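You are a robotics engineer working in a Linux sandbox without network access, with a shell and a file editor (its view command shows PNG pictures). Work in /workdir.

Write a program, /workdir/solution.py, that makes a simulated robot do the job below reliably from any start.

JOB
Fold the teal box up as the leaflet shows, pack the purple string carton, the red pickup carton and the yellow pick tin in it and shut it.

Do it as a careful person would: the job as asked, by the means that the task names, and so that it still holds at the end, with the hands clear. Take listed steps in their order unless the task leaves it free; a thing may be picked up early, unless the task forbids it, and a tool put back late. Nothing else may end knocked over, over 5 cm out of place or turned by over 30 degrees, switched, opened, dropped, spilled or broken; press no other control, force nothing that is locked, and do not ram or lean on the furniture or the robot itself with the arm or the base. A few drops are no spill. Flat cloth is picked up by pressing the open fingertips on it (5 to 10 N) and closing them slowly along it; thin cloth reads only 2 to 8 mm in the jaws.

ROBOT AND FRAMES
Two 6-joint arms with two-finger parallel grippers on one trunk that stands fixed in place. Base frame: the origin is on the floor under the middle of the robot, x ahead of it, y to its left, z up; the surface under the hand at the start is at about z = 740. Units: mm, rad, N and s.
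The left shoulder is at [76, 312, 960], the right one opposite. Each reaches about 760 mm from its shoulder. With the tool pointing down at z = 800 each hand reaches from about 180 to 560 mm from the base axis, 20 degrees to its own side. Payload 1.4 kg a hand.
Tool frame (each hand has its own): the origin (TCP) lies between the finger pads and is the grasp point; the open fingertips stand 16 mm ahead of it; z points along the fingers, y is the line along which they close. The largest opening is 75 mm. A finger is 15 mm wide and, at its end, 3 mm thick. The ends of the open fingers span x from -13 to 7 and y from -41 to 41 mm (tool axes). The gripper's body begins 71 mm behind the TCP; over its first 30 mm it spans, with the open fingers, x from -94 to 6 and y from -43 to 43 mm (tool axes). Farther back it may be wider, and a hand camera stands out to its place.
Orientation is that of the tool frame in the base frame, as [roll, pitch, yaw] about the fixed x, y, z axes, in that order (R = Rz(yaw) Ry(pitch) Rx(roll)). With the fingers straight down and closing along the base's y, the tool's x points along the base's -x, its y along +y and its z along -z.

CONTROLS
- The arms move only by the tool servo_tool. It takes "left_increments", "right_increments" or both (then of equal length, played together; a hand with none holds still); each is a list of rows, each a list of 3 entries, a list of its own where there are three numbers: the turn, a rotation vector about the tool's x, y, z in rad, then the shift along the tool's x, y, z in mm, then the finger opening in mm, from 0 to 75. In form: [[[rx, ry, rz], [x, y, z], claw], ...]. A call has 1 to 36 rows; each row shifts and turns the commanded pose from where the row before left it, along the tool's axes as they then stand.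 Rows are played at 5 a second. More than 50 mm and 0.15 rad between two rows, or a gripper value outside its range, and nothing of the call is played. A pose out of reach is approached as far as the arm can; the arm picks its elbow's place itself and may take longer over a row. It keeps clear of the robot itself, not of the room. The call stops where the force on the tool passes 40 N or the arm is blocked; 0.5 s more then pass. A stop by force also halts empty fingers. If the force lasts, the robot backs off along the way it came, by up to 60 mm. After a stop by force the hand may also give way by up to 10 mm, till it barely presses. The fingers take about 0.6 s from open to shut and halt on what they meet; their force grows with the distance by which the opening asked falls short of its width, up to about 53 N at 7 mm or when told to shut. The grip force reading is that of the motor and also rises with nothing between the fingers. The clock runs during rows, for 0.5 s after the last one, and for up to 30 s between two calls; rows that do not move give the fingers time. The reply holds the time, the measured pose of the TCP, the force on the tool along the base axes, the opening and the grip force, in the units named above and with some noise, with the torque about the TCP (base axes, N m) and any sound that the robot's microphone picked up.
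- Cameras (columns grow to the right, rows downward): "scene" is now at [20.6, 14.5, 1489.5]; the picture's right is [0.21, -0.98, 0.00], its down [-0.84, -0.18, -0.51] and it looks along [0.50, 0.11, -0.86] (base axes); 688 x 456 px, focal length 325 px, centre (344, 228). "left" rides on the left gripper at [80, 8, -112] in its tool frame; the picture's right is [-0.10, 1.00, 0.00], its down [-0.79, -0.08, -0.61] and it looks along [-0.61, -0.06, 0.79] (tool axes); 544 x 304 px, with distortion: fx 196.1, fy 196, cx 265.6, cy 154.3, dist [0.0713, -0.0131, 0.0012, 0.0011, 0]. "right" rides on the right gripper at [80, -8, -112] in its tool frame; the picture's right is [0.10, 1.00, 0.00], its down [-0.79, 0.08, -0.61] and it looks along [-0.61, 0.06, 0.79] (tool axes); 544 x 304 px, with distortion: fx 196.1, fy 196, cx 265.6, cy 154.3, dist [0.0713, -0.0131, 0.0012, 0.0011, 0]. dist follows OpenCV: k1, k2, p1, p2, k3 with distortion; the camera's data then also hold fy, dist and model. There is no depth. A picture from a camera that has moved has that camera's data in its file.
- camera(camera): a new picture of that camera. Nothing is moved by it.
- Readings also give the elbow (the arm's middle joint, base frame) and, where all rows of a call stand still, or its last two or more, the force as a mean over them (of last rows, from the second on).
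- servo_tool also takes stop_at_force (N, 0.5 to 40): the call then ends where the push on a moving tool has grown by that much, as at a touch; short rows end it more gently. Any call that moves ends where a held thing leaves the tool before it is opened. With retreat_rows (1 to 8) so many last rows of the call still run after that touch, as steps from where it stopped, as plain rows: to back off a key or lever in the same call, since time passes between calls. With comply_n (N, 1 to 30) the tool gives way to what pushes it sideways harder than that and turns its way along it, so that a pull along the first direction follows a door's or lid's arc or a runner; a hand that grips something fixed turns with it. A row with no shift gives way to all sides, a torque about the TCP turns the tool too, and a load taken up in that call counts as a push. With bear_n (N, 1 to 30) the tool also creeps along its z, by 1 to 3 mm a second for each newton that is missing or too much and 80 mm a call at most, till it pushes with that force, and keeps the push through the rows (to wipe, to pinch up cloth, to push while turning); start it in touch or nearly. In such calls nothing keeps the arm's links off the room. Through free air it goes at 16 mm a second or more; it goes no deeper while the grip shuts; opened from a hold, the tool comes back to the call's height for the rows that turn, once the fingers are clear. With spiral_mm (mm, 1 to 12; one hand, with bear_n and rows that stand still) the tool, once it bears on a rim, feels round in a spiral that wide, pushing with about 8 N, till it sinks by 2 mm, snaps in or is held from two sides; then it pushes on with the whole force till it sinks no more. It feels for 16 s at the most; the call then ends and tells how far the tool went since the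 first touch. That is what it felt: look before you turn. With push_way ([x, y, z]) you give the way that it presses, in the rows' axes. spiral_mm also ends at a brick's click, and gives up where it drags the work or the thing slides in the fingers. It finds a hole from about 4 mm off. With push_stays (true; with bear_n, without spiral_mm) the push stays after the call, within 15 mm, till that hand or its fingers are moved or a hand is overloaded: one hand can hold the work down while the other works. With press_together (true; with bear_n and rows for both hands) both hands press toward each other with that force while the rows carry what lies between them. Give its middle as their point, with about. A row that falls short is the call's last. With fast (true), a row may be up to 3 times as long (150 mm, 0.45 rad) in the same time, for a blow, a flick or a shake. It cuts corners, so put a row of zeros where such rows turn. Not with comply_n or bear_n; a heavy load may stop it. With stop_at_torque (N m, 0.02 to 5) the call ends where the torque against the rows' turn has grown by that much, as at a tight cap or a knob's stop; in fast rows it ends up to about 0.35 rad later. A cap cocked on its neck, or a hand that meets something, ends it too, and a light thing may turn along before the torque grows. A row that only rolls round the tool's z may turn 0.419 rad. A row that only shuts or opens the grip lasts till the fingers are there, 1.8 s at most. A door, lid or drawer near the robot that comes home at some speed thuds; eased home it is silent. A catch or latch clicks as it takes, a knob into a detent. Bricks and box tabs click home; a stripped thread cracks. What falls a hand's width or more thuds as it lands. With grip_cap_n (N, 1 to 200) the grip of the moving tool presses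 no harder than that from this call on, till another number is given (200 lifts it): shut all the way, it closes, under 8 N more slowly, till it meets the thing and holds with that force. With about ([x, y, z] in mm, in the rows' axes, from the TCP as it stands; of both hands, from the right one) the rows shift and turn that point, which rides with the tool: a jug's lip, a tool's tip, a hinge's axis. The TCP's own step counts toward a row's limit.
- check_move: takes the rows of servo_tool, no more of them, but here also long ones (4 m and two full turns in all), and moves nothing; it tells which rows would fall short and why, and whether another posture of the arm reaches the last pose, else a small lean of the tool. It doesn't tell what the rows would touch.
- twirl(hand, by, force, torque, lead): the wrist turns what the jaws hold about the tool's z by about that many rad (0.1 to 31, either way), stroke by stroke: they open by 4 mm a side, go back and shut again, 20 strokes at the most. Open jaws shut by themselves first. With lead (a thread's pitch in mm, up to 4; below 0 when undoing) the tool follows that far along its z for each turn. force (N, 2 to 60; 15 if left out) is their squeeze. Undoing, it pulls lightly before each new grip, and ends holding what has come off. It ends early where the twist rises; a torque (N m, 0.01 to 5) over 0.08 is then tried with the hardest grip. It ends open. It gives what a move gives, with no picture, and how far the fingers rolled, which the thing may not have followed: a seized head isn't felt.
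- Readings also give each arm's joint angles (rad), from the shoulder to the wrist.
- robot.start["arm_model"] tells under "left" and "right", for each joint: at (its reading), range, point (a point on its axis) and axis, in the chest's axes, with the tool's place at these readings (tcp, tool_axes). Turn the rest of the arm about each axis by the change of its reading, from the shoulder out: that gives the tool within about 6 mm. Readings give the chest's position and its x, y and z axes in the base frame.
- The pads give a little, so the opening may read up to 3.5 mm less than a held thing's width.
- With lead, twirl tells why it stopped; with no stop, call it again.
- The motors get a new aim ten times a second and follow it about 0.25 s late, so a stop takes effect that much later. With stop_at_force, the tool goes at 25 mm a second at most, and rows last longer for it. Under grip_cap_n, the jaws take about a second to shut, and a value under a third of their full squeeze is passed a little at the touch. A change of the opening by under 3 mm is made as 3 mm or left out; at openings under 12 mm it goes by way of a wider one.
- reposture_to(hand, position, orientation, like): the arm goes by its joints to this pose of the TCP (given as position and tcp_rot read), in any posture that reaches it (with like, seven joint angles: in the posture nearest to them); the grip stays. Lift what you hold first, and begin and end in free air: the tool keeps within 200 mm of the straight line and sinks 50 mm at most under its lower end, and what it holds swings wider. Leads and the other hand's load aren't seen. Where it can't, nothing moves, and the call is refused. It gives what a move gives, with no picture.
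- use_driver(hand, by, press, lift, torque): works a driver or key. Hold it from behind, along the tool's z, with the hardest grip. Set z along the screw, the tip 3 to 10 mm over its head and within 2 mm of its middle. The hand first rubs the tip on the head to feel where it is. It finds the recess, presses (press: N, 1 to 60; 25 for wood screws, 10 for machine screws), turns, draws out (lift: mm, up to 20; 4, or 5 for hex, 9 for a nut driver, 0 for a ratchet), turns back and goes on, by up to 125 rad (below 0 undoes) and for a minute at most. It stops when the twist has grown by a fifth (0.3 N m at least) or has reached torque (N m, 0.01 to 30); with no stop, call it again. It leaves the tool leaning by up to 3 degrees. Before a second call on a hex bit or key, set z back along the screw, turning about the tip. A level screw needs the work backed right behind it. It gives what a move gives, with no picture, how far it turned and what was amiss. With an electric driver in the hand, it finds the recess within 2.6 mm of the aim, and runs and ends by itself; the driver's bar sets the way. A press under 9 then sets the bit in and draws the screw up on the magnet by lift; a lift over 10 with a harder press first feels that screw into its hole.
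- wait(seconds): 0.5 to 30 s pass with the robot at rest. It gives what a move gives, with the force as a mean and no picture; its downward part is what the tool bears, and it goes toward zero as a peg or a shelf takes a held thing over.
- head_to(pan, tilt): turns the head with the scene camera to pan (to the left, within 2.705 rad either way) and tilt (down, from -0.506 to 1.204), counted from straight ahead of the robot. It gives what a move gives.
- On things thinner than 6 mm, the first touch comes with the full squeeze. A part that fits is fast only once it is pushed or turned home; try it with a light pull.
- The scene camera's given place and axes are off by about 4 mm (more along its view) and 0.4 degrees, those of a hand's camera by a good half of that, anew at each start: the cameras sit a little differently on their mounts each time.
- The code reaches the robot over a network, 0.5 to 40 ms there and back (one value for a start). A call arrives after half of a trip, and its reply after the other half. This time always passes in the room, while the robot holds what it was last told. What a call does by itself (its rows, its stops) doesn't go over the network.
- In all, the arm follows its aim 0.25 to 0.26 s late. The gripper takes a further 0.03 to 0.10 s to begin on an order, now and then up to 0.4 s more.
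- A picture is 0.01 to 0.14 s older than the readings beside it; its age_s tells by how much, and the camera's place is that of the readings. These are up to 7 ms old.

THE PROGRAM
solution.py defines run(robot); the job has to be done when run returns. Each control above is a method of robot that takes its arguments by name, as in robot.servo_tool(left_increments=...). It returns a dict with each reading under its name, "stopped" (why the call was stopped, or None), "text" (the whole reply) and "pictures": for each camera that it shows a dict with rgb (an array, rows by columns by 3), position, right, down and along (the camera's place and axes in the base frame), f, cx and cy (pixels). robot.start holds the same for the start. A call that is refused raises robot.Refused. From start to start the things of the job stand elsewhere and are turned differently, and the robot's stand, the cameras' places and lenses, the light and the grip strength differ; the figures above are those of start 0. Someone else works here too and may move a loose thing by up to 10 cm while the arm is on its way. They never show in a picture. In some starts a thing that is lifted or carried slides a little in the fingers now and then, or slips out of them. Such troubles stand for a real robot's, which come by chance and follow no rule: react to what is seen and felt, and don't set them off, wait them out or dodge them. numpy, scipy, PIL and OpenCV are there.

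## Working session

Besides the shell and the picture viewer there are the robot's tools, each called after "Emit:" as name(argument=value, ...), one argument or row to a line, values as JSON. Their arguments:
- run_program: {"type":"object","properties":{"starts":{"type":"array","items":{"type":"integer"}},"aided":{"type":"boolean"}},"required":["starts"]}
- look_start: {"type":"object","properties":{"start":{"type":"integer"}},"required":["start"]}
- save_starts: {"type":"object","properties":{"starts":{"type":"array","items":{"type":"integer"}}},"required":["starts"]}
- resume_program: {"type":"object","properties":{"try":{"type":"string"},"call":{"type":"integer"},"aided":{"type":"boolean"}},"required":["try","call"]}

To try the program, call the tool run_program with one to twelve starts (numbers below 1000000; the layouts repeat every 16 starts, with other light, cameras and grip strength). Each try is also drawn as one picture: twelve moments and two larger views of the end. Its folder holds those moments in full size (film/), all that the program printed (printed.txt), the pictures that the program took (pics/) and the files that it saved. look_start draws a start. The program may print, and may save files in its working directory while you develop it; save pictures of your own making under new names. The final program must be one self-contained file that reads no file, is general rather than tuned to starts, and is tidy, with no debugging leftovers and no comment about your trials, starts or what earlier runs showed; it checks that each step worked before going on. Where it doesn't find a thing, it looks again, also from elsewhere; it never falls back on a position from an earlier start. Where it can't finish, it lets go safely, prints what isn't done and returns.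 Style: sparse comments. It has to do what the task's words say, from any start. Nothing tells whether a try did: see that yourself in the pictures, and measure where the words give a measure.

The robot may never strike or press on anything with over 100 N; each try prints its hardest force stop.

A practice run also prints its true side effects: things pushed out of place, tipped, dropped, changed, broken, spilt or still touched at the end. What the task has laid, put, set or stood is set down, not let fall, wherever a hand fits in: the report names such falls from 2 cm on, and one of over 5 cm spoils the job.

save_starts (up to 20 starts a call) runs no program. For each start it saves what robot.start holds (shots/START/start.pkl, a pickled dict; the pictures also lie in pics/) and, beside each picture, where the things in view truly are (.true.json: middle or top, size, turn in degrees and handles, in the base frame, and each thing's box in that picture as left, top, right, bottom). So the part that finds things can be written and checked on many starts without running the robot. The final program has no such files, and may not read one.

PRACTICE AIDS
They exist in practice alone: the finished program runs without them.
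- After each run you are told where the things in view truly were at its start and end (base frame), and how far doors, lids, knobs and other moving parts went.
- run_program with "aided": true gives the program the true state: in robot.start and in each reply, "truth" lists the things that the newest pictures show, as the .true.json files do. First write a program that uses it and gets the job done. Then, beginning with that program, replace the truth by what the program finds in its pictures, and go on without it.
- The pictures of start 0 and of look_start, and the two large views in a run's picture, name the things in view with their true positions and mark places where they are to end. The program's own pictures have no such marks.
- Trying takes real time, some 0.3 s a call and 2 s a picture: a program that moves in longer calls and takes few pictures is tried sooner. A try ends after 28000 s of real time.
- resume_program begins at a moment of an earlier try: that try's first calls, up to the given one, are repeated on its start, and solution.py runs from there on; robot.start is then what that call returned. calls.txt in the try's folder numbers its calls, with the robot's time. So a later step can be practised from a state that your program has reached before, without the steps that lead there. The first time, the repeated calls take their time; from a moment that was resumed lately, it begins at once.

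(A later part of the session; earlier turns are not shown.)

```bash
cd /workdir; cat src/c.py
```

```text
def plan_grid(x0, x1, y0, y1, cell, z=TABLE):
    x, y = np.meshgrid(np.arange(x0, x1, cell), np.arange(y0, y1, cell), indexing='ij')
    return np.stack([x, y, np.full(x.shape, z)], -1)


def cast(eye, X, z):
    """Where the rays from the eye through X meet the level z."""
    return eye + (X - eye) * (z - eye[2]) / (X[..., 2:] - eye[2])


def find_box(view, shape, headings):
    """Search the whole table for a box that is folded like shape."""
    cell, half = 6.0, 75
    grid = plan_grid(420 - 130 * cell, 420 + 130 * cell, -150 - 140 * cell, -150 + 140 * cell, cell)
    teal = np.nan_to_num(np.clip((sample(view.teal, view.pixels(grid)) - 0.3) / 0.1, -1, 1))
    teal = (teal * np.array([view.shows(row) for row in grid])).astype(np.float32)
    found = [], []
    for heading in headings:
        box, shadow = shape.placed(420, -150, heading), np.zeros((2 * half + 1,) * 2, np.float32)
        for panel in PANELS:
            corners = cast(view.pose[0], np.array([box.point(*c, panel=panel) for c in SHAPES[panel]]), TABLE)
            cv2.fillConvexPoly(shadow, np.rint((corners - box.o)[:, 1::-1] / cell + half).astype(int), 1)
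        score = cv2.matchTemplate(teal, shadow - 0.3 * cv2.dilate(shadow, np.ones((9, 9))), cv2.TM_CCORR)
        for peaks in found:
            i, j = np.unravel_index(score.argmax(), score.shape)
            peaks.append((score[i, j], *grid[i + half, j + half, :2], heading))
            score[:, max(j - 40, 0):j + 40] = -1e9
    boxes = [locate([view], shape.placed(*place), spread_of(12, 3, 0.5, 3, 1)) for peaks in found for _, *place in sorted(peaks)[-3:]]
    return max(boxes, key=lambda box: merit([view], box))


def find_table(view, box):
    """The x of the table's near edge, and the near left corner of the leaflet that stands behind the box."""
    grid = plan_grid(100, 900, box.o[1] - 200, box.o[1] + 480, 2.0)[:, ::4]
    u = view.pixels(grid)
    red, blue = sample(view.rgb[..., 0], u), sample(view.rgb[..., 2], u)
    bare = np.array([view.shows(row) for row in grid]) & ~maximum_filter(sample(view.teal, u) > 0.05, (9, 1))
    wood = bare & (blue < 0.75 * red)
    bright = np.percentile(red[wood], 70)
    top = wood & (red > 0.72 * bright)
    step = np.where(bare[4:] & bare[:-4] & top[4:], np.clip((red[4:] - red[:-4]) / bright, 0, 0.3), 0).sum(1)
    step *= uniform_filter1d(top.mean(1), 20, origin=-10)[4:] * (grid[4:, 0, 0] < box.o[0])
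    k = step.argmax()
    peak = np.clip(step[max(k - 4, 0):k + 5] - 0.6 * step[k], 0, None)
    near = peak @ grid[2:-2, 0, 0][max(k - 4, 0):k + 5] / peak.sum()
    behind = minimum_filter(bare & ~wood, (25, 1), origin=(-12, 0)) & (grid[..., 0] > box.o[0] + 150) & (grid[..., 0] < near + 480)
    columns = behind.any(0) & (grid[0, :, 1] < box.o[1] + 330)
    if columns.sum() < 10:
        return near, V(near + 380, box.o[1] + 260)
    ends = grid[behind.argmax(0), 0, 0][columns]
    far = np.percentile(ends, 20)
    return near, V(far, grid[0, columns, 1][ends < far + 30].max() + 15)


def balanced(rgb):
    """The picture with its colour cast taken out, by the wood of the table."""
    r, g, b = np.moveaxis(rgb + 6, -1, 0)
    wood = (r > np.median(r)) & (0.65 * r < g) & (g < 0.95 * r) & (0.5 * g < b) & (b < 0.8 * g)
    return rgb * (V(1, 0.81, 0.55) / np.median(rgb[wood] / rgb[wood][:, :1], 0) if wood.mean() > 0.03 else 1)


HANDY, CELL = V(420, 110, TABLE), 4.0


def bare_table(view, near):
    """A grid on the left arm's part of the table, and each point's distance from the things on it and from its edge."""
    grid = plan_grid(near, near + 380, -40, 330, CELL)
    r, g, b = (uniform_filter(np.nan_to_num(sample(c, view.pixels(grid))), 3) + 1 for c in np.moveaxis(balanced(view.rgb), -1, 0))
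    bare = np.pad(median_filter((abs(g / r - 0.81) < 0.07) & (abs(b / r - 0.55) < 0.11) & (r > 0.6 * np.percentile(r, 70)), 7), 1)
    return grid, CELL * (distance_transform_edt(bare) - distance_transform_edt(~bare))[1:-1, 1:-1]


def bare_spot(table, outline):
    """A handy place on the bare table for a thing with this outline, and what its lack of room and its distance cost."""
    (grid, free), footprint = table, np.zeros((61, 61), np.uint8)
    cv2.fillConvexPoly(footprint, cv2.convexHull(np.rint(outline[:, 1::-1] / CELL + 30).astype(np.int32)), 1)
    clear = cv2.erode(free, footprint, borderValue=-40)
    cost = 0.008 * np.maximum(0, 35 - clear) + 0.0005 * np.linalg.norm(grid - HANDY, axis=-1)
    return grid.reshape(-1, 3)[cost.argmin()], cost.min()


# ---------------------------------------------------------------- the items
# A place is (x, y, heading) of an item that lies flat; a stance is (middle, rotation) of one that may not.

# length, width, height, radius of the corners; slot in the box
ITEMS = {'purple string carton': ((98, 54, 20, 0), (0, -51)),
         'red pickup carton': ((92, 46, 26, 0), (42, 26)),
         'yellow pick tin': ((60, 46, 18, 7), (-51, 24))}
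WAYS = np.array([Rz(a)[:, 0] for a in range(0, 360, 15)])


def size_of(name):
    return V(*ITEMS[name][0][:3])


def lying(name, place, floor=TABLE):
    return V(*place[:2], floor + size_of(name)[2] / 2), Rz(place[2])


def place_of(name, stance):
    """The place of an item in this stance, or None if it is tilted or lies on top of something."""
    c, R = stance
    if abs(R[2, 2]) > cos(12) and c[2] < TABLE + size_of(name)[2] / 2 + 11:
        return V(*c[:2], np.degrees(np.arctan2(R[1, 0], R[0, 0])))


def corners_of(name, stance):
    length, width, height, radius = ITEMS[name][0]
    a = np.radians(np.arange(0, 360, 45) + 22.5)
    ring = np.sign(np.c_[np.cos(a), np.sin(a)]) * V(length / 2 - radius, width / 2 - radius) + 1.08 * radius * np.c_[np.cos(a), np.sin(a)]
    return np.vstack([np.c_[ring, [z] * 8] for z in (-height / 2, height / 2)]) @ stance[1].T + stance[0]


def bulk_of(name, stance):
    shares = np.array(list(product(*(np.linspace(-0.5, 0.5, n) for n in (9, 5, 3)))))
    return dots(shares * size_of(name) @ stance[1].T + stance[0])


def gap_to(name, stance, balls):
    return (distance(abs((balls[:, :3] - stance[0]) @ stance[1]) - size_of(name) / 2) - balls[:, 3]).min()


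def item_colour(name, rgb):
    """About 1 on the item, and 0 or less on the things round it."""
    r, g, b = np.moveaxis(rgb + 6, -1, 0)
    if 'purple' in name:
        return (np.minimum(b, 1.4 * r) - g) / np.maximum(r, b) / 0.3
    if 'red' in name:
        return np.minimum((r - g) / r - 0.2, 0.5 - 1.2 * abs(g - b) / r) / 0.35
    return np.minimum((g - b) / g - 0.35, 2.5 * (g / r - 0.6)) / 0.3 * (r > g)


def glimpse(view, name, area):
    """Roughly where a small patch of the item's colour shows within the area, or None."""
    grid = plan_grid(area[0] - 90, area[1], area[2] - 90, area[3], 3.0, TABLE + 20)
    colour = np.nan_to_num(sample(np.clip(item_colour(name, balanced(view.rgb)) - 0.3, 0, 0.5), view.pixels(grid)))
    patch = (cv2.GaussianBlur(colour, (0, 0), 7) - 2 * cv2.GaussianBlur(colour, (0, 0), 30))[30:, 30:]
    return grid[30:, 30:].reshape(-1, 3)[patch.argmax()] if patch.max() > 0.04 else None


def outlines(view, name, area, level, box, thresholds):
    """Patches of the item's colour, cast onto a level: their area, their ends in each of WAYS, and which ends nothing hides."""
    cell, rgb = 1.5, balanced(view.rgb)
    grid = plan_grid(*area, cell, level)
    colour = np.nan_to_num(sample(item_colour(name, rgb), view.pixels(grid)))
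    others = np.max([item_colour(other, rgb) for other in ITEMS if other != name], 0)
    for threshold in thresholds:
        mask = cv2.morphologyEx((colour > threshold).astype(np.uint8), cv2.MORPH_OPEN, np.ones((2, 2)), anchor=(0, 0))
        for outline in cv2.findContours(cv2.morphologyEx(mask, cv2.MORPH_CLOSE, np.ones((7, 7))), cv2.RETR_EXTERNAL, cv2.CHAIN_APPROX_SIMPLE)[0]:
            hull = cv2.convexHull(outline)
            share = cv2.contourArea(hull) * cell ** 2 / size_of(name)[:2].prod()
            if share > 0.12:
                X = grid[hull[:, 0, 1], hull[:, 0, 0]]
                ends = X[(X @ WAYS.T).argmax(0)]
                beyond = np.vstack([ends + 3.5 * np.roll(WAYS, k, 0) for k in (-3, 0, 3)])
                free = view.shows(beyond) & (sample(others, view.pixels(beyond)) < 0.45)
                if box is not None:
                    free &= box.first_hit(view.pose[0], beyond, 0) > 1
                yield share, ends, free.reshape(3, -1).all(0)


def overhang(view, ends, free, corners, shift):
    """How far the corners, as the view would show them, reach beyond an outline; it may end early where it is hidden."""
    beyond = (cast(view.pose[0], corners, ends[0, 2]) @ WAYS.T).max(0) + shift - (ends * WAYS).sum(1)
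    return np.where(free, beyond, np.minimum(beyond, 0))


def find_item(view, name, area, floor=TABLE, box=None):
    """The place of the item if it lies flat within the area, or None."""
    found = [(2.5, None)]
    for share, ends, free in outlines(view, name, area, floor + size_of(name)[2], box, (0.25, 0.45, 0.65)):
        def misfit(x):
            return overhang(view, ends, free, corners_of(name, lying(name, x, floor)), x[3])
        for heading in (0, 45, 90, 135) if 0.5 < share < 2.2 and free.sum() >= 9 else ():
            x = least_squares(lambda x: np.r_[misfit(x), x[3]], V(*ends.mean(0)[:2], heading, 0), loss='soft_l1', ftol=1e-3).x
            found.append((abs(misfit(x)).sum() / free.sum() + 0.3 * abs(x[3]) + 0.02 * (~free).sum(), x[:3]))
    return min(found, key=lambda f: f[0])[1]


def find_stance(views, name, middle, box):
    """The stance of an item near middle, from its outlines in two views or more, or None."""
    seen = []
    for view in views:
        due = cast(view.pose[0], middle, TABLE + 8)
        patches = [(share * np.exp(-np.linalg.norm(ends.mean(0) - due) / 40), ends, free)
                   for share, ends, free in outlines(view, name, around(due, 130), TABLE + 8, box, (0.45,)) if share < 3.5]
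        if patches:
            seen.append((view, *max(patches, key=lambda patch: patch[0])[1:]))
    if len(seen) < 2:
        return None

    def stance(x, R):
        return middle + x[:3], rot(np.radians(x[3:6])) @ R

    def misfit(x, R, flat):
        corners, slips = corners_of(name, stance(x, R)), x[6:].reshape(-1, 3)
        height = corners[:, 2].min() - TABLE - CARD / 2
        beyond = [overhang(*outline, corners, WAYS[:, :2] @ slip[:2] + slip[2]) / 1.5 for outline, slip in zip(seen, slips)]
        return np.r_[np.concatenate(beyond), (slips * (0.5, 0.5, 1.5)).ravel(), height * (0.7 if height < 0 or flat else 0.3), flat * x[3:5]]
    starts = [(Rz(heading) @ tilt, 0) for heading in (0, 45, 90, 135) for tilt in (np.eye(3), Rx(45), Rx(90), Rx(-45), Ry(35), Ry(90), Ry(-35))]
    starts += [(Rz(heading), 10) for heading in (0, 45, 90, 135)]
    fits = [(least_squares(misfit, np.zeros(6 + 3 * len(seen)), loss='soft_l1', ftol=3e-3, args=start), *start) for start in starts]
    fitted, R, _ = min(fits, key=lambda f: f[0].cost * (0.6 if f[2] else 1))
    return stance(fitted.x, R) if fitted.cost < 40 * len(seen) else None


def around(place, radius):
    return place[0] - radius, place[0] + radius, place[1] - radius, place[1] + radius
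```

```bash
cd /workdir; ls runs/099_start131/pics/*.png | tail -40; tail -70 runs/099_start131/calls.txt | cut -c1-200; grep -n "def " src/e.py
```

```text
runs/099_start131/pics/290_scene.png
runs/099_start131/pics/297_scene.png
runs/099_start131/pics/298_right.png
runs/099_start131/pics/301_scene.png
runs/099_start131/pics/308_scene.png
runs/099_start131/pics/309_right.png
runs/099_start131/pics/312_scene.png
runs/099_start131/pics/314_scene.png
runs/099_start131/pics/318_scene.png
runs/099_start131/pics/320_left.png
runs/099_start131/pics/329_scene.png
runs/099_start131/pics/330_scene.png
runs/099_start131/pics/332_left.png
runs/099_start131/pics/340_scene.png
runs/099_start131/pics/341_scene.png
runs/099_start131/pics/342_scene.png
runs/099_start131/pics/344_left.png
runs/099_start131/pics/353_scene.png
runs/099_start131/pics/354_scene.png
runs/099_start131/pics/356_left.png
runs/099_start131/pics/365_scene.png
runs/099_start131/pics/367_scene.png
runs/099_start131/pics/370_left.png
runs/099_start131/pics/372_scene.png
runs/099_start131/pics/373_scene.png
runs/099_start131/pics/375_scene.png
runs/099_start131/pics/378_left.png
runs/099_start131/pics/380_scene.png
runs/099_start131/pics/381_scene.png
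runs/099_start131/pics/383_scene.png
runs/099_start131/pics/386_left.png
runs/099_start131/pics/388_scene.png
runs/099_start131/pics/389_scene.png
runs/099_start131/pics/391_scene.png
runs/099_start131/pics/394_left.png
runs/099_start131/pics/396_scene.png
runs/099_start131/pics/397_scene.png
runs/099_start131/pics/399_scene.png
runs/099_start131/pics/402_left.png
runs/099_start131/pics/404_scene.png
301 792.0 s servo_tool
302 793.3 s servo_tool
303 801.1 s servo_tool
304 802.4 s servo_tool
305 803.2 s reposture_to
306 803.2 s camera
307 803.8 s camera
308 804.6 s camera
309 812.6 s servo_tool
310 812.6 s camera
311 813.8 s servo_tool
312 815.9 s servo_tool
313 819.0 s servo_tool
314 823.8 s servo_tool
315 825.7 s servo_tool
316 827.5 s servo_tool
317 828.8 s servo_tool
318 833.8 s servo_tool
319 833.8 s camera
320 834.5 s camera
321 842.2 s servo_tool
322 842.2 s camera
323 843.4 s servo_tool
324 845.6 s servo_tool
325 848.9 s servo_tool
326 854.2 s servo_tool
327 856.1 s servo_tool
328 857.6 s servo_tool
329 859.1 s servo_tool
330 864.5 s servo_tool
331 864.5 s camera
332 866.1 s head_to
333 866.1 s camera
334 867.2 s head_to
335 870.0 s servo_tool
336 870.0 s camera
337 872.2 s servo_tool
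338 872.2 s camera
339 872.7 s camera
340 874.2 s head_to
341 874.2 s camera
342 875.3 s head_to
343 877.8 s servo_tool
344 877.8 s camera
345 879.8 s servo_tool
346 879.8 s camera
347 880.3 s camera
348 882.0 s head_to
349 882.0 s camera
350 883.1 s head_to
351 885.5 s servo_tool
352 885.6 s camera
353 887.3 s servo_tool
354 887.4 s camera
355 887.8 s camera
356 889.3 s head_to
357 889.3 s camera
358 890.4 s head_to
359 892.8 s servo_tool
360 892.8 s camera
361 894.6 s servo_tool
362 894.6 s camera
363 895.0 s camera
364 896.5 s head_to
365 896.5 s camera
366 897.6 s head_to
367 900.0 s servo_tool
368 900.0 s camera
369 901.8 s servo_tool
370 901.9 s camera
5:def on_panel(box, panel, x, y, way, hand, opening=0, aside=0):
11:def on_side(box, side, angle, r, lean, opening=0, aside=0):
16:def on_wall(box, x, z, opening=0, up=0):
21:def from_front(box, elevation, lean=21):
26:def poke(box, panel, x, y, azimuth, elevation, off=1, opening=0):
32:def cradle(box, lid, flap, back=26, r=22, slack=0):
40:def on_lid(box, up=0, opening=56, sink=0, outer=90):
45:def backstop(box):
49:def rolled(box, angle, x):
53:def roll_of(box):
65:def twist(nudge):
70:def nudged(box, nudge, length, n=5):
80:def require(condition, otherwise):
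86:    def __init__(self, robot):
93:    def survey(self):
113:    def calibrate(self, arm, count):
136:    def lay_out(self):
140:        def hold_room(box):
143:        def worth(y):
167:    def plan_nudge(self, goal):
184:    def nudge_options(self, nudge, way):
193:                def pose(box, off=3, z=0):
204:    def hold_options(self, box):
207:        def under(y, z, opening=OPEN):
218:    def take_hold(self):
239:    def take_hold_again(self):
253:    def confirm_hold(self, box):
267:    def look_aloft(self):
272:    def pin(self, box, y=-40):
276:    def check_grip(self, arm, layers=1):
279:    def hold_blank(self, elevation=50):
289:    def hold_wall(self, arm, x, z):
301:    def let_go(self, arm):
310:    def box_room(self, way):
317:    def spot(self, home, options, arm, carry):
319:        def cost(place):
322:        def worth(place, price, best):
339:    def arrange(self, home, options, carry, arm=None):
357:    def bend(self, plan, seconds, angles):
373:    def side_options(self, side, carry, flat):
381:    def pinch_options(self, side, carry, box):
388:                def pose(t):
391:                def above(back, steeper):
400:    def lowered(self, side, box):
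403:    def lowering(self, side, carry, box, r, lean):
409:    def first_fold(self, side, box, r, lean):
413:    def raise_side(self, side):
444:    def overbend_options(self, side, box):
448:                def pose(angle, opening=0, r=14):
455:    def set_side(self, side):
461:    def ear_options(self, ear, box):
468:                def pose(angle, opening=0, back=0):
477:    def fold_ear(self, ear):
485:    def front_wall_options(self, box):
490:    def front_wall_plan(self, box, hand):
494:        def lower_finger(y, z, elevation, opening, inward=0, down=0):
497:        def behind(angle, r, elevation, opening, force=0, off=0):
502:        def astride(bend, inward, down, z, off=0):
510:        def deep(z, width, down=0, opening=None):
526:    def seating_plan(self, box, hand):
527:        def pose(z, opening=0):
532:    def seat_tabs(self, plan):
546:    def seat_tabs_again(self):
550:    def doubt_front_wall(self):
553:    def fold_front_wall(self):
587:    def lock_options(self, box):
597:    def lock_front_wall(self):
613:    def pitch_options(self, box):
619:    def break_back_wall(self):
633:    def back_wall_options(self, box):
636:            def pose(back, lid, r, elevation, off=3):
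644:    def raise_back_wall(self):
657:    def wing_options(self, wing, box):
662:                def pose(angle, lid, opening=0, back=0):
670:    def fold_wing(self, wing):
676:    def flap_options(self, box):
681:                def pose(angle, t, opening=0, off=0):
690:    def fold_flap(self):
697:    def set_for_packing(self):
702:    def slot_options(self, box):
705:    def pack_options(self, name, place):
716:                    def pose(p, t, opening=0):
724:    def transfer(self, name, plan):
740:    def pack(self, name):
755:    def check_in(self, name):
773:    def crowding(self, balls):
782:    def is_handy(self, name, place):
786:    def lay_ready(self, name):
805:    def clear_the_way(self):
824:    def shift(self, name, stance, view, drags):
834:    def drag(self, name, stance):
849:    def examine(self, name):
869:    def hover_options(self, arm, point):
874:    def grasp_options(self, name, stance):
887:    def put_down_options(self, name, stance, grasp, table):
902:    def drag_options(self, name, stance):
907:        def worth(way):
921:    def shut_options(self, box):
928:            def lifting(back, lid, r, elevation, off=2, force=0):
939:    def tuck_plan(self, box, lifting):
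945:    def tucking(self, box, extra):
953:    def shut(self):
967:    def tuck_flap(self):
993:    def press_lid(self):
1006:    def steps(self):
1015:    def folding(self):
1034:    def unhindered(self, step):
1038:    def recover(self):
1057:    def attempt(self, what, step):
1072:def run(robot):
```

```bash
cd /workdir; cat dev/mont.py; cat dev/strays.py; cat dev/rebuild.py; cat dev/ends.py
```

```text
import sys, cv2, numpy as np
# mont.py run x0 y0 x1 y1 zoom cols pic...
d=sys.argv[1]; x0,y0,x1,y1=map(int,sys.argv[2:6]); z=float(sys.argv[6]); cols=int(sys.argv[7]); T=[]
for n in sys.argv[8:]:
    f=f'/workdir/runs/{d}/pics/{n if "_" in n else n+"_scene"}.png'
    t=cv2.resize(cv2.imread(f)[y0:y1,x0:x1],None,fx=z,fy=z,interpolation=cv2.INTER_CUBIC); cv2.putText(t,n,(4,18),0,0.6,(0,0,255),2); T.append(t)
while len(T)%cols: T.append(T[0]*0)
cv2.imwrite('/tmp/m.png',np.vstack([np.hstack(T[i:i+cols]) for i in range(0,len(T),cols)]))
# strays.py RUN... : which scene pictures would name a stray (no arm shadow, no scene error)
import sys, glob, json, cv2, numpy as np
sys.path.insert(0,'/workdir'); from solution import *
for d in sys.argv[1:]:
    out=[]; near=None
    for f in sorted(glob.glob(d+'/pics/*scene.png'))[1:]:
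        if int(f[-13:-10])>300: break
        p=json.load(open(f[:-3]+'json')); p['rgb']=cv2.imread(f)[...,::-1].copy()
        v=View(p,camera_pose(p),np.array([[0,0,0,1.]]))
        if near is None:
            box=find_box(v,Box(np.zeros(3),np.eye(3)),range(-60,61,4)).level(); near=find_table(v,box)[0]
        T=near-30,near+560,-450,550
        for name in ITEMS:
            place=find_item(v,name,T)
            g=glimpse(v,name,(near+20,*T[1:])) if place is None else place; pts=None if g is None else corners_of(name,lying(name,g))
            if pts is not None and (pts[...,:2]<(near+290,-50)).all(-1).any(): out.append((f.split('/')[-1][:3],name[:3],'flat' if place is not None else 'gl',tuple(int(x) for x in g[:2])))
    print(d,int(near),len(glob.glob(d+'/pics/*scene.png')),f[-13:-10],out[:7],flush=True)
# rebuild.py RUN START STEP LASTPIC 'angles dict' -> /tmp/state.pkl : the Job's state of a final-build try, from its pictures (arms parked)
import sys, glob, json, pickle, cv2, numpy as np
sys.path.insert(0,'/workdir'); import solution as S; from solution import *
d='/workdir/runs/'+sys.argv[1]; start=pickle.load(open('/workdir/shots/%s/start.pkl'%sys.argv[2],'rb')); S.LOG=sys.stdout; S.PEEK=[]
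def pic(f):
    p=json.load(open(f[:-3]+'json')); p['rgb']=cv2.imread(f)[...,::-1].copy(); return p
files=[f for f in sorted(glob.glob(d+'/pics/*.png')) if '000_' not in f]
class Fake:
    def camera(self,camera): return dict(pictures={camera:pic(self.f)})
    def head_to(self,**k): return None
R=Fake(); R.start=start; job=Dev(R); job.take=lambda r:r; job.park=lambda a:None
def parked():
    for a in job.arms: a.aim=a.read=a.read_of(*a.rest[:2]); a.grip=a.width=0
parked(); R.f=files[0]; job.survey(); lefts=0
for f in files[1:]:
    R.f=f; cam=f.split('_')[-1][:-4]; parked()
    if cam=='scene':
        if lefts or int(f.split('/')[-1][:3])>int(sys.argv[4]): break
        job.box=find_box(job.view('scene'),job.box,job.box.place[2]+np.arange(-20,21,4)).level(); job.look()
    else:
        a=job.arms[cam=='right']; lefts+=cam=='left'; c,C=camera_pose(pic(f)); Q=C@a.mount[1].T; a.read=c-Q@a.mount[0],Q
        v=job.view(cam); s=sight(v,job.box)
        if s: a.learn(a.sights+[(a.posture_of(v.picture),*s)])
parked(); R.f=d+'/pics/%s_scene.png'%sys.argv[4]; ang=eval(sys.argv[5])
if ang:
    job.box=job.box.but({**{k:89 for k in CREASES},**ROLLED,**ang}); job.box=find_box(job.view('scene'),job.box,np.arange(-40,21,4)).level()
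    job.expect({k:(v-15,v,v+15) for k,v in ang.items()}); job.clicks=2
if int(sys.argv[3])==25: job.items={}; job.packed={k:V(*s,0) for k,(_,s) in ITEMS.items()}
job.look(); print([len(a.sights) for a in job.arms],[a.par for a in job.arms],job.items)
pickle.dump((None,int(sys.argv[3]),job.state()),open('/tmp/state_%s.pkl'%sys.argv[2],'wb'))
import sys, glob, json, cv2, numpy as np
runs=sorted(glob.glob('/workdir/runs/%s_*'%sys.argv[1])); tiles=[]
for d in runs:
    pics=sorted(glob.glob(d+'/pics/*_scene.png'))
    row=[]
    for f in (pics[-3],pics[-1]):
        im=cv2.imread(f); b,g,r=[c.astype(int) for c in cv2.split(im)]
        m=((np.minimum(g,b)-r)>25).astype(np.uint8); m[:130]=0; m[:,:200]=0
        n,lab,st,ce=cv2.connectedComponentsWithStats(cv2.morphologyEx(m,cv2.MORPH_CLOSE,np.ones((9,9)))); k=1+st[1:,4].argmax()
        x=int(st[k,0]-20); y=int(ce[k][1]-62)
        t=cv2.resize(im[y:y+124,x:x+124],None,fx=2,fy=2,interpolation=cv2.INTER_CUBIC); row.append(t)
    t=np.hstack(row); cv2.putText(t,d.split('start')[1],(4,20),0,0.7,(0,0,255),2); tiles.append(t)
while len(tiles)%3: tiles.append(tiles[0]*0)
cv2.imwrite('/tmp/ends.png',np.vstack([np.hstack(tiles[i:i+3]) for i in range(0,len(tiles),3)]))
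```

```bash
cd /workdir; sed -n 697,920p src/e.py; sed -n 1006,1090p src/e.py
```

```text
    def set_for_packing(self):
        self.park(self.right)
        self.arrange((405, -120, -20), self.slot_options, self.hold_wall(self.left, -25, 17))
        self.let_go(self.left)

    def slot_options(self, box):
        yield 0, [{self.left: [tip(box.point(*slot, z), box.B @ Ry(-30 if slot[0] > 0 else -35) @ DOWN, 60) for _, slot in ITEMS.values() for z in (10, 78)]}]

    def pack_options(self, name, place):
        left, box, (length, width, _, _), slot = self.left, self.box, *ITEMS[name]
        azimuth, heading, source = left.azimuth(place), box.place[2], V(*place[:2], TABLE + 7)
        top = source - 25 * Rz(azimuth)[:, 0] + V(0, 0, 72)
        for turn, size in ((0, width), (180, width), (90, length), (270, length))[:4 if length < OPEN - 10 else 2]:
            yaw, wide = azimuth + (place[2] + turn - azimuth + 180) % 360 - 180, min(OPEN, size + 22)
            for lean in ((30, 25) if slot[0] > 0 else (30, 25, 35, 40, 45)):
                # The more the fingers lean, the farther they have to stay from the near side.
                target = box.point(max(slot[0], lean - 88), slot[1], CARD + 7)
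                over = target + V(0, 0, 68)
                for roll in (0, -10, 10, -20, 20):
                    def pose(p, t, opening=0):
                        return tip(p, Rz(yaw + (heading - yaw) * t) @ Rx(roll * (1 - t)) @ Ry(-lean) @ DOWN, opening)
                    yield 0.004 * abs(lean - 28) + 0.008 * abs(roll) + 0.05 * (size == length), [
                        {left: [pose(top - V(0, 0, 10), 0, wide), pose(source + V(0, 0, 28), 0, wide), pose(source, 0, wide)]},
                        {left: [pose(source + V(0, 0, 28), 0)] + [pose(top + (over - top) * t, t) for t in np.linspace(0, 1, 5)]},
                        {left: [pose(target + V(0, 0, 25), 1), pose(target, 1)]},
                        {left: [pose(target, 1, size + 10), pose(over, 1, size + 10)]}]

    def transfer(self, name, plan):
        """Grasp an item, carry it and set it down."""
        left, (reach, carry, lower, leave) = self.left, plan
        size = leave[left][0][2] - 10
        self.begin(reach, rest=2, step=20)
        self.go({left: [altered(left.goal, opening=0)]}, rest=4, grip_cap_n=20)
        require(size - 6 < left.width < size + 5, f'the {name} is not in the jaws')
        self.way_back = [altered(pose, opening=0) for pose in reach[left]]
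        for move, step in ((carry, 30), (lower, 15)):
            self.go(move, 2, step, despite=())
            require(left.width > size - 6, f'the {name} has slipped out')
        self.way_back = None
        self.go({left: leave[left][:1]}, rest=3, grip_cap_n=200)
        self.go(leave, rest=0)
        self.park(left)

    def pack(self, name):
        if self.setbacks_here > 2 and self.check_in(name):
            return
        left, place = self.left, self.lay_ready(name)
        for other in list(ITEMS)[:list(ITEMS).index(name)] if self.setbacks_here else ():
            if not self.check_in(other):
                self.pack(other)
                place = self.lay_ready(name)
        self.items.pop(name, None)
        self.travel(left, self.choose(self.pack_options(name, place))[1][0][left][0], rest=3)
        seen = find_item(self.view('left'), name, around(place, 90), box=self.box)
        require(seen is not None and np.linalg.norm(seen[:2] - place[:2]) < 20, f'the {name} is not where it was')
        self.transfer(name, self.choose(self.pack_options(name, seen))[1])
        require(self.check_in(name), f'the {name} does not lie well inside')

    def check_in(self, name):
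        """Whether the item lies flat in the box, clear of the other slots and of where the wings and the flap go."""
        self.packed.pop(name, None)
        view = self.look()[0]
        self.items.pop(name, None)
        others = {other: self.packed.get(other, V(*slot, 0)) for other, (_, slot) in ITEMS.items() if other != name}
        for closely in (False, True):
            place = place_of(name, self.examine(name)) if closely else find_item(view, name, around(self.box.o, 150), TABLE + CARD, self.box)
            if place is not None:
                place = (place - self.box.place) @ self.box.B
                bulk = bulk_of(name, lying(name, place, CARD))
                if (abs(bulk[:, :2] + (0, 8)) < (95, 80)).all() and all(gap_to(k, lying(k, p, CARD), bulk) > 2 for k, p in others.items()):
                    self.packed[name] = place
                    return True
        return False

    # ------------------------------------------------------------ items that lie badly

    def crowding(self, balls):
        """How far the balls are from the box and the items, and the big ones from the table."""
        box = self.box
        local = np.c_[(balls[:, :3] - box.o) @ box.B, balls[:, 3]]
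        walls = np.maximum(distance(abs(local[:, :3]) - (103, 93, 57)), -distance(abs(local[:, :3] + (0, 2.5, 0)) - (100, 84, 1000)))
        lid, table = box.cloud(), np.where(balls[:, 3] > 15, local[:, 2], 1000)
        return min((np.minimum(walls, table) - balls[:, 3]).min(), gap(balls, lid[(lid[:, :3] - box.o) @ box.B[:, 1] < -140]), self.item_gap(balls),
                   *(gap_to(name, lying(name, place, CARD), local) for name, place in self.packed.items()))

    def is_handy(self, name, place):
        return (place is not None and gap(bulk_of(name, lying(name, place)), self.box.cloud()) > 22
                and self.room(self.choose(self.pack_options(name, place))[1]) > 0)

    def lay_ready(self, name):
        """Have the item lie flat on the table where it is easy to grasp, and return its place."""
        left, drags = self.left, 0
        for turn in range(7):
            self.park(left)
            view = self.look()[0]
            self.items.pop(name, None)
            if self.choose(self.slot_options(self.box))[0] < -0.02:
                self.set_for_packing()
                continue
            place = find_item(view, name, self.table, box=self.box)
            if self.is_handy(name, place) and (turn or self.setbacks_here < 2):
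                return place
            stance = self.examine(name)
            if self.is_handy(name, place_of(name, stance)):
                return place_of(name, stance)
            drags = self.shift(name, stance, view, drags)
        raise Setback(f'the {name} cannot be laid ready')

    def clear_the_way(self):
        """Lay stray items aside; after several setbacks the step is left to work round them."""
        left, drags = self.left, 0
        for _ in range(5):
            if not self.strays or self.setbacks_here > 2:
                return
            if self.holding:
                self.let_go(left)
            for arm in self.arms:
                self.park(arm)
            if not left.sights:
                self.calibrate(left, 8)
            view = self.look()[0]
            for name in self.strays[:1]:
                self.items.pop(name, None)
                drags = self.shift(name, self.examine(name), view, drags)
                self.park(left)
                self.look()

    def shift(self, name, stance, view, drags):
        """Carry an item to a bare spot or, if it is hemmed in, drag it clear; return the count of drags so far."""
        worth, (reach, release) = self.choose(self.grasp_options(name, stance))
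        if worth <= 0.02 - 0.05 * drags:
            self.drag(name, stance)
            return drags + 1
        options = self.put_down_options(name, stance, release[self.left][0], bare_table(view, self.near))
        self.transfer(name, [reach, *self.choose(options)[1]])
        return drags

    def drag(self, name, stance):
        right, pin = self.right, self.pin(self.box, -118)
        pinned = (abs((stance[0] - self.box.o) @ self.box.B) < 110).all()
        reach, stroke, leave = self.choose(self.drag_options(name, stance), {right: pin[1]} if pinned else ())[1]
        if pinned:
            self.begin({right: pin[:2]}, rest=0, step=15)
            self.go({right: pin[2:]}, step=6)
            self.expect({'back wall': (0, 3, 14)})
        self.begin(reach, step=15)
        self.go(stroke, step=8)
        self.go(leave, rest=0)
        if pinned:
            self.go({right: pin[1::-1]}, rest=0)
            self.park(right)

    def examine(self, name):
        """The item's stance, from what all the cameras see of it."""
        for pan in (-0.1, 0.3, -0.5):
            self.take(self.robot.head_to(pan=pan, tilt=1.05))
            views = [self.view('scene')]
            middle = glimpse(views[0], name, self.table)
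            if middle is not None:
                break
        self.take(self.robot.head_to(pan=-0.1, tilt=1.05))
        middle = self.box.point(0, 0, 20) if middle is None else middle
        for arm, other in (self.arms[::-1], self.arms):
            worth, plan = self.choose(self.hover_options(arm, middle), {other: other.pose})
            if worth > -0.12:
                self.travel(arm, plan[0][arm][0], rest=3)
                views.append(self.view(arm.name))
                self.park(arm)
        stance = find_stance(views, name, middle, self.box)
        require(stance, f'the {name} is not to be seen')
        return stance

    def hover_options(self, arm, point):
        for lean, yaw in product((0, 12, 25, 38, 50), (-70, -45, -20, 5)):
            pose = altered(tip(point, Rz(arm.azimuth(point) + (yaw + 15 * self.setbacks_here) * arm.side) @ Ry(-lean) @ DOWN, OPEN), back=110)
            yield 0.003 * lean + 0.001 * abs(yaw + 45) + 0.01 * max(0, 25 - self.crowding(arm.swept([pose]))), [{arm: [pose]}]

    def grasp_options(self, name, stance):
        left, (c, R) = self.left, stance
        for size, across in zip(np.tile(size_of(name), 2), [*R.T, *-R.T]):
            if size < OPEN - 10 and abs(across[2]) < 0.72:
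                down = (across * across[2] - V(0, 0, 1)) / np.sqrt(1 - across[2] ** 2)
                frame = np.c_[np.cross(across, down), across, down]
                for lean, spare, shift in product((30, 15, 45), (20, 9), (0, -12, 12)):
                    wide = min(OPEN, size + spare)
                    depth = min(6, (TABLE + CARD + 6 + wide / 2 * abs(across[2]) - c[2] - shift * frame[2, 0]) / down[2])
                    way = [tip(c + frame @ V(shift, 0, depth - back), frame @ Ry(-lean), wide) for back in (80, 50, 35, 20, 10, 0)]
                    cost = 0.02 * max(0, 3 - self.crowding(left.swept(way))) + 0.002 * abs(lean - 30) + 0.003 * abs(shift) + 0.004 * (20 - spare)
                    yield cost + 0.04 * (size != size_of(name)[1]), [{left: way}, {left: [altered(way[-1], opening=size + 10)]}]

    def put_down_options(self, name, stance, grasp, table):
        """Set a grasped item on the table as level as the hand can; from 45 degrees it settles flat by itself."""
        left, (p, Q, opening) = self.left, grasp
        held, up = (np.vstack([corners_of(name, stance), tip_of(grasp, 1), tip_of(grasp, -1)]) - p) @ Q, Q.T @ stance[1][:, 2]
        lifted = p + V(0, 0, 75), Q, 0
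        for roll, lean, yaw in product((0, -45, 45), range(0, 61, 10), (0, -25, 25, -50, 50, -80, 80)):
            T = Rz(left.azimuth(HANDY) + yaw) @ Rx(roll) @ Ry(-lean) @ DOWN
            spot, cost = bare_spot(table, held @ T.T)
            heights = held @ T[2]
            end = spot - V(0, 0, heights.min()), T, 0
            cost += 0.008 * np.degrees(np.arccos(min(1, abs(T[2] @ up)))) + 0.01 * np.ptp(heights)
            yield cost + 0.001 * abs(yaw) + 0.02 * max(0, 3 - self.crowding(left.swept([end]))), [
                {left: [(p + V(0, 0, 30), Q, 0)] + [blend(lifted, altered(end, up=80), t) for t in np.linspace(0, 1, 5)]},
                {left: [altered(end, up=25), end]}, {left: [altered(end, up, back, opening) for up, back in ((0, 0), (3, 45), (45, 55))]}]

    def drag_options(self, name, stance):
        """Press a fingertip on the item and draw it to where it has more room."""
        left, (c, R), bulk = self.left, stance, bulk_of(name, stance)
        top, touching = c + V(0, 0, (size_of(name) / 2 / (abs(R[2]) + 1e-6)).min()), min(0, self.crowding(bulk))

        def worth(way):
            gaps = [self.crowding(bulk + V(*way * t, 0)) for t in shares(5)]
            return min(gaps[-1], 30) + 20 * min(0, min(gaps) - touching + 1) - 0.1 * np.linalg.norm(c + way - HANDY)
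        way = max((length * way for way in WAYS for length in (20, 35, 60, 100)), key=worth)
        for lean, spin in product((10, 20, 30, 45, 56, 64), (0, 90, -90)):
            Q = Rz(left.azimuth(c)) @ Ry(-lean) @ Rz(spin) @ DOWN
            stroke = [tip(top + way * t, Q) for t in (0, 0.2, 0.6, 1)]
            pulls = [V(0, 0, -3.5) + pull * way / np.linalg.norm(way) for pull in (0, 2.5, 3, 3)]
            yield 0.001 * lean + 0.01 * max(0, 3 - self.crowding(left.swept(stroke))), [
                {left: [altered(stroke[0], up) for up in (60, 10)]}, {left: list(map(left.pushing, stroke, pulls))},
                {left: [altered(stroke[-1], up) for up in (3, 60)]}]

    # ------------------------------------------------------------ shutting

    def steps(self):
        yield 'find the box', self.survey
        yield 'calibrate the right arm', partial(self.calibrate, self.right, 6)
        for what, step in self.folding():
            yield what, partial(self.unhindered, step)
        for name in ITEMS:
            yield f'pack the {name}', partial(self.pack, name)
        yield 'shut the lid', self.shut

    def folding(self):
        yield 'lay the blank out', self.lay_out
        yield 'calibrate the right arm', partial(self.calibrate, self.right, 3)
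        yield 'calibrate the left arm', partial(self.calibrate, self.left, 8)
        yield 'take hold of the blank', self.take_hold
        for side in ('near side', 'far side'):
            yield f'raise the {side}', partial(self.raise_side, side)
            yield f'set the {side} upright', partial(self.set_side, side)
        for ear in ('near front ear', 'far front ear', 'far back ear', 'near back ear'):
            yield f'fold the {ear} in', partial(self.fold_ear, ear)
        yield 'fold the front wall', self.fold_front_wall
        yield 'lock the front wall', self.lock_front_wall
        yield 'bend the back wall', self.break_back_wall
        yield 'raise the back wall', self.raise_back_wall
        for wing in ('far wing', 'near wing'):
            yield f'fold the {wing} in', partial(self.fold_wing, wing)
        yield 'fold the flap in', self.fold_flap
        yield 'set the box ready', self.set_for_packing

    def unhindered(self, step):
        self.clear_the_way()
        step()

    def recover(self):
        """Put back what is carried, take the hands off, but for a sound hold on the box, and look afresh."""
        left, way_back, self.way_back = self.left, self.way_back, None
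        if way_back:
            self.go({left: [altered(left.pose, up=3, opening=0)]}, rest=5)
        if way_back and left.width > 12:
            self.go({left: [altered(left.pose, up=way_back[0][0][2] + 10 - left.pose[0][2], opening=0)] + way_back}, rest=2, step=20)
        for arm in (self.right, self.left):
            if not arm.parked and (arm is self.right or not self.holding or arm.width < 0.9 or arm.astray):
                self.let_go(arm)
            if arm is self.right or not self.holding:
                self.park(arm)
        if self.box:
            if self.holding == 'inner wall':
                self.look_aloft()
                self.go({self.left: [self.hold_blank()(self.box.level(), 6)]}, rest=2, step=12)
            self.box = self.box.level()
            self.look()

    def attempt(self, what, step):
        """Try a step a few times; return what went wrong last, or None if it worked."""
        trouble = None
        for self.setbacks_here in range(5):
            try:
                if trouble:
                    self.recover()
                return step()
            except (Setback, self.robot.Refused) as setback:
                trouble = str(setback)
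                self.setbacks += 1
                print(f'Setback while trying to {what}: {trouble}.')
        return trouble


def run(robot):
    job = Job(robot)
    steps = list(job.steps())
    for k, (what, step) in enumerate(steps):
        if job.attempt(what, step):
            job.holding = None
            job.attempt('let go', job.recover)
            print('Not done:', '; '.join(what for what, _ in steps[k:]))
            return
    print('The box is folded, packed and shut.')
```

```bash
cd /workdir; python3 - <<'E'
import cv2,numpy as np
d='/workdir/runs/099_start131/pics/'
a=cv2.imread(d+'365_scene.png'); b=cv2.imread(d+'370_left.png'); c=cv2.imread(d+'367_scene.png')
t=cv2.resize(a[150:330,330:570],None,fx=4,fy=4,interpolation=cv2.INTER_CUBIC)
b=cv2.resize(b,None,fx=960/544,fy=960/544)
cv2.imwrite('/tmp/m.png',np.vstack([t,b]))
E
```

```text
(no output)
```

View /tmp/m.png

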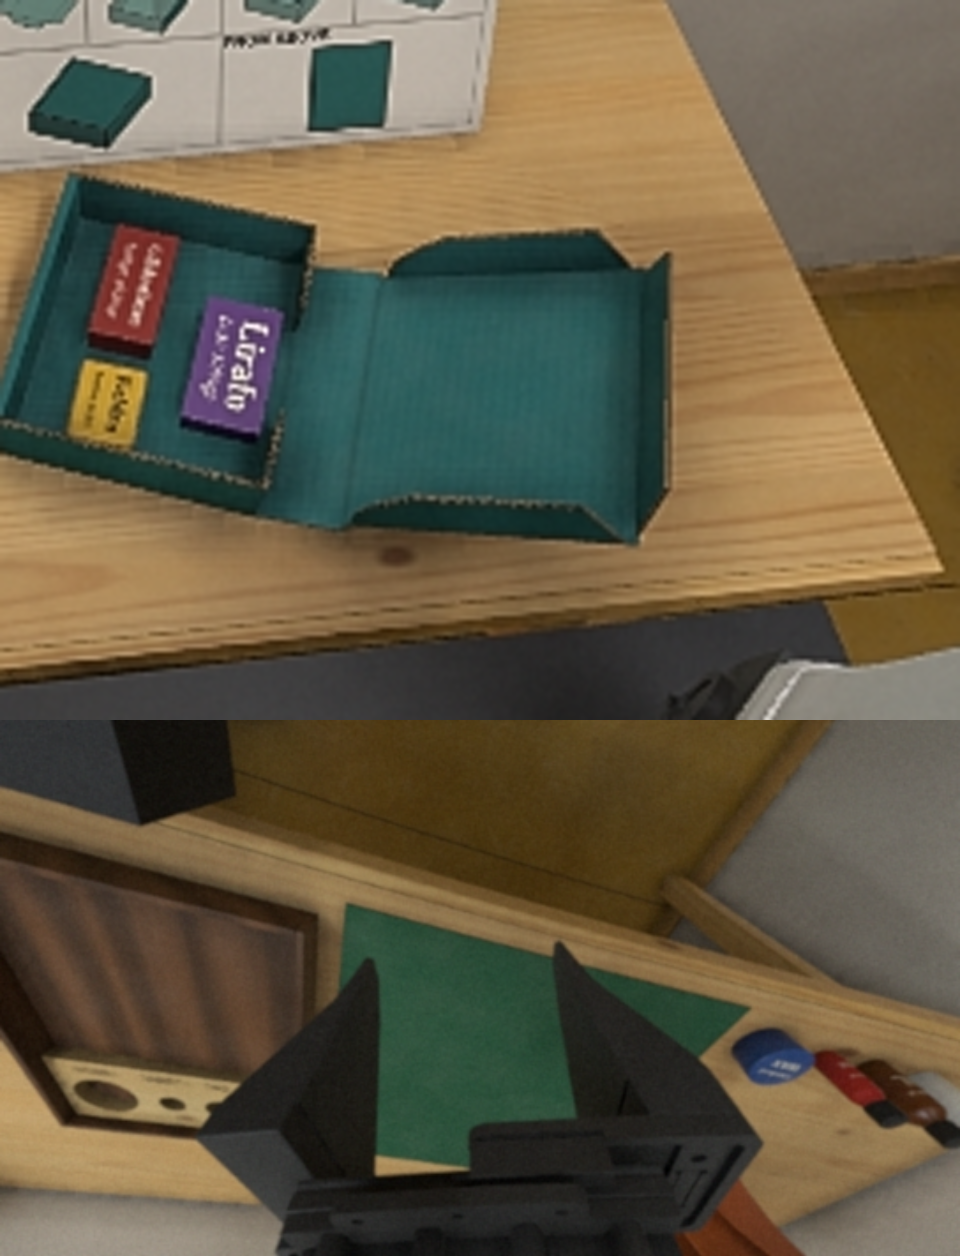

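```bash
cd /workdir; grep -n "self.table\b" src/*.py; sed -n 1,140p src/d.py
```

```text
src/d.py:210:            place = find_item(view, name, self.table)
src/d.py:212:                middle = glimpse(view, name, (self.near + 20, *self.table[1:]))
src/e.py:796:            place = find_item(view, name, self.table, box=self.box)
src/e.py:854:            middle = glimpse(views[0], name, self.table)


# ---------------------------------------------------------------- moving
# A move is {arm: poses}, played together; a plan is a list of moves; an option is (cost, plan).

ROOMY = 0.2
# Card that gives way in the jaws stops a call, and so may a fingertip that slides down onto the base. Both arms then lose their aims.
GIVING, JOLT = 'left the tool', 'force on the tool'


class Rig:
    """The two arms, the cameras and what is known of the table."""

    def __init__(self, robot):
        self.robot = robot
        self.arms = self.left, self.right = Arm('left', robot.start), Arm('right', robot.start)
        self.box, self.doubts = None, {}
        self.items, self.packed, self.strays = {}, {}, []
        self.near, self.end, self.leaflet = 0, -1000, V(1000, 0)
        self.scene_error = np.zeros(3), np.eye(3)
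        self.clicks = 0

    def take(self, reply):
        for arm in self.arms:
            arm.update(reply)
        self.clicks += sum(line.count('click') for line in reply['text'].split('\n') if line.startswith('heard'))
        return reply

    def wait(self, seconds):
        self.take(self.robot.wait(seconds=seconds))

    def go(self, move, rest=1, step=30, despite=(GIVING,), **options):
        """Play a move, given in true poses; after the kinds of stop in despite it goes on."""
        rows, last = {arm: [] for arm in move}, {arm: arm.goal for arm in move}
        for station in self.stations([move]):
            n = max(row_count(last[arm], station[arm], step, 0.13) for arm in move)
            for arm in move:
                for p, R, opening in (blend(last[arm], station[arm], t) for t in shares(n)):
                    rows[arm].append((*arm.read_of(p, R), opening))
                    if arm.joints(*rows[arm][-1][:2])[1] < -0.02:
                        raise Setback(f'a pose is out of reach of the {arm.name} arm')
            last = station
        rows = {arm: path + path[-1:] * rest for arm, path in rows.items()}
        for _ in range(20):
            rows = self.play(rows, despite, options)
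            if not any(rows.values()):
                return
        raise Setback('the hands keep stopping')

    def bear(self, move, **options):
        """Play a move that presses on the card."""
        self.go(move, despite=(GIVING, JOLT), **options)

    def play(self, rows, despite, options):
        """Send as many rows as one call takes, and return those that are left."""
        before = {arm: (*arm.aim, arm.grip) for arm in self.arms}
        reply = self.take(self.robot.servo_tool(**{f'{arm.name}_increments': increments(before[arm], path[:36]) for arm, path in rows.items()}, **options))
        for arm, path in rows.items():
            *arm.aim, arm.grip = path[:36][-1]
        stopped = reply['stopped'] or ''
        if not stopped:
            short = [arm for arm in rows if f'{arm.name} hand out of reach' in reply['text']]
            for arm in short:
                arm.astray = True
            for arm in short:
                if row_count(arm.aim, arm.read, 14, 0.1) > 1:
                    arm.barred.append(arm.goal)
                    raise Setback('a pose was out of reach')
            return {arm: path[36:] for arm, path in rows.items()}
        for arm in self.arms:
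            arm.aim, arm.astray = arm.read, False
        if not any(kind in stopped for kind in despite):
            raise Setback(stopped)
        k, n = int(re.search(r'row (\d+)', reply['text']).group(1)), max(map(len, rows.values()))
        rows = {arm: rows.get(arm, [before[arm]] * n)[min(k, n) - 1:] for arm in self.arms}
        starts = {arm: (*arm.read, path[0][2]) for arm, path in rows.items()}
        n = max(row_count(starts[arm], path[0], 45, 0.14) for arm, path in rows.items())
        return {arm: [blend(starts[arm], path[0], t) for t in shares(n)] + path[1:] for arm, path in rows.items()}

    @staticmethod
    def stations(plan, held=()):
        now = dict(held)
        for move in plan:
            for k in range(max(map(len, move.values()))):
                now = {**now, **{arm: path[min(k, len(path) - 1)] for arm, path in move.items()}}
                yield now

    def item_gap(self, balls):
        return min((gap_to(name, lying(name, place), balls) for name, place in self.items.items()), default=1000)

    def leaflet_gap(self, balls):
        x, y, z, radius = balls.T
        return (distance(np.c_[self.leaflet[0] + 0.15 * (z - TABLE) - x, y - self.leaflet[1]]) - radius).min()

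    def room(self, plan, held=(), floor=-9.0):
        """How much leeway a plan leaves at its tightest, in rad or 100 mm; the count ends once it is below floor."""
        stations, bodies, room = list(self.stations(plan, held)), {}, ROOMY
        for k in np.random.default_rng(0).permutation(len(stations)):
            for arm, pose in stations[k].items():
                if id(pose) not in bodies:
                    q, margin = arm.joints(*arm.read_of(*pose[:2], rounds=1))
                    balls, trunk = arm.body(q, pose[2])
                    bodies[id(pose)] = balls
                    borne = V(0, 0, 0.6 * max(0, TABLE - tip_of(pose)[2]), 0)
                    if any(row_count(pose, barred, 25, 0.15) == 1 for barred in arm.barred):
                        margin = -0.2
                    room = min(room, margin, trunk / 100, self.leaflet_gap(balls) / 100, self.item_gap(balls + borne) / 100)
            if len(stations[k]) == 2:
                a, b = (bodies[id(pose)] for pose in stations[k].values())
                room = min(room, (np.linalg.norm(a[-1] - b[-1]) - 185) / 100, (gap(a, b) - 15) / 100)
            if room <= floor:
                break
        return room

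    def choose(self, options, held=(), floor=-9.0):
        """The plan with the most room for its cost, and what it is worth."""
        best = None
        for cost, plan in options:
            if ROOMY - cost > floor:
                worth = self.room(plan, held, floor + cost) - cost
                if worth > floor:
                    floor, best = worth, plan
        return floor, best

    def route(self, arm, pose, room):
        """A way through free air, by the joints, with at most one bend."""
        other = self.arms[arm is self.left]
        opening = max(arm.grip, pose[2])
        things = other.swept([altered(other.pose, opening=other.grip)]) + V(0, 0, 0, 30)
        if self.box:
            things = np.vstack([things, self.box.cloud()])

        def clearance(q):
            balls, trunk = arm.body(q, opening)
            return min(gap(balls, things), self.item_gap(balls), self.leaflet_gap(balls), (balls[:, 2] - balls[:, 3]).min() - TABLE - 20, trunk + 8)
        q0, q1 = (arm.joints(*end[:2])[0] for end in (arm.goal, pose))
        c0, c1, rng = clearance(q0), clearance(q1), np.random.default_rng(0)
        vias = (q0 + q1) / 2 + rng.normal(size=(600, 6)) * rng.uniform(0.1, 0.8, (600, 1))
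        vias = np.clip(vias, arm.LIMITS[:, 0] + 0.2, arm.LIMITS[:, 1] - 0.2)
        for via in [(q0 + q1) / 2, *vias[(np.linalg.norm(vias - q0, axis=1) + np.linalg.norm(vias - q1, axis=1)).argsort()]]:
```

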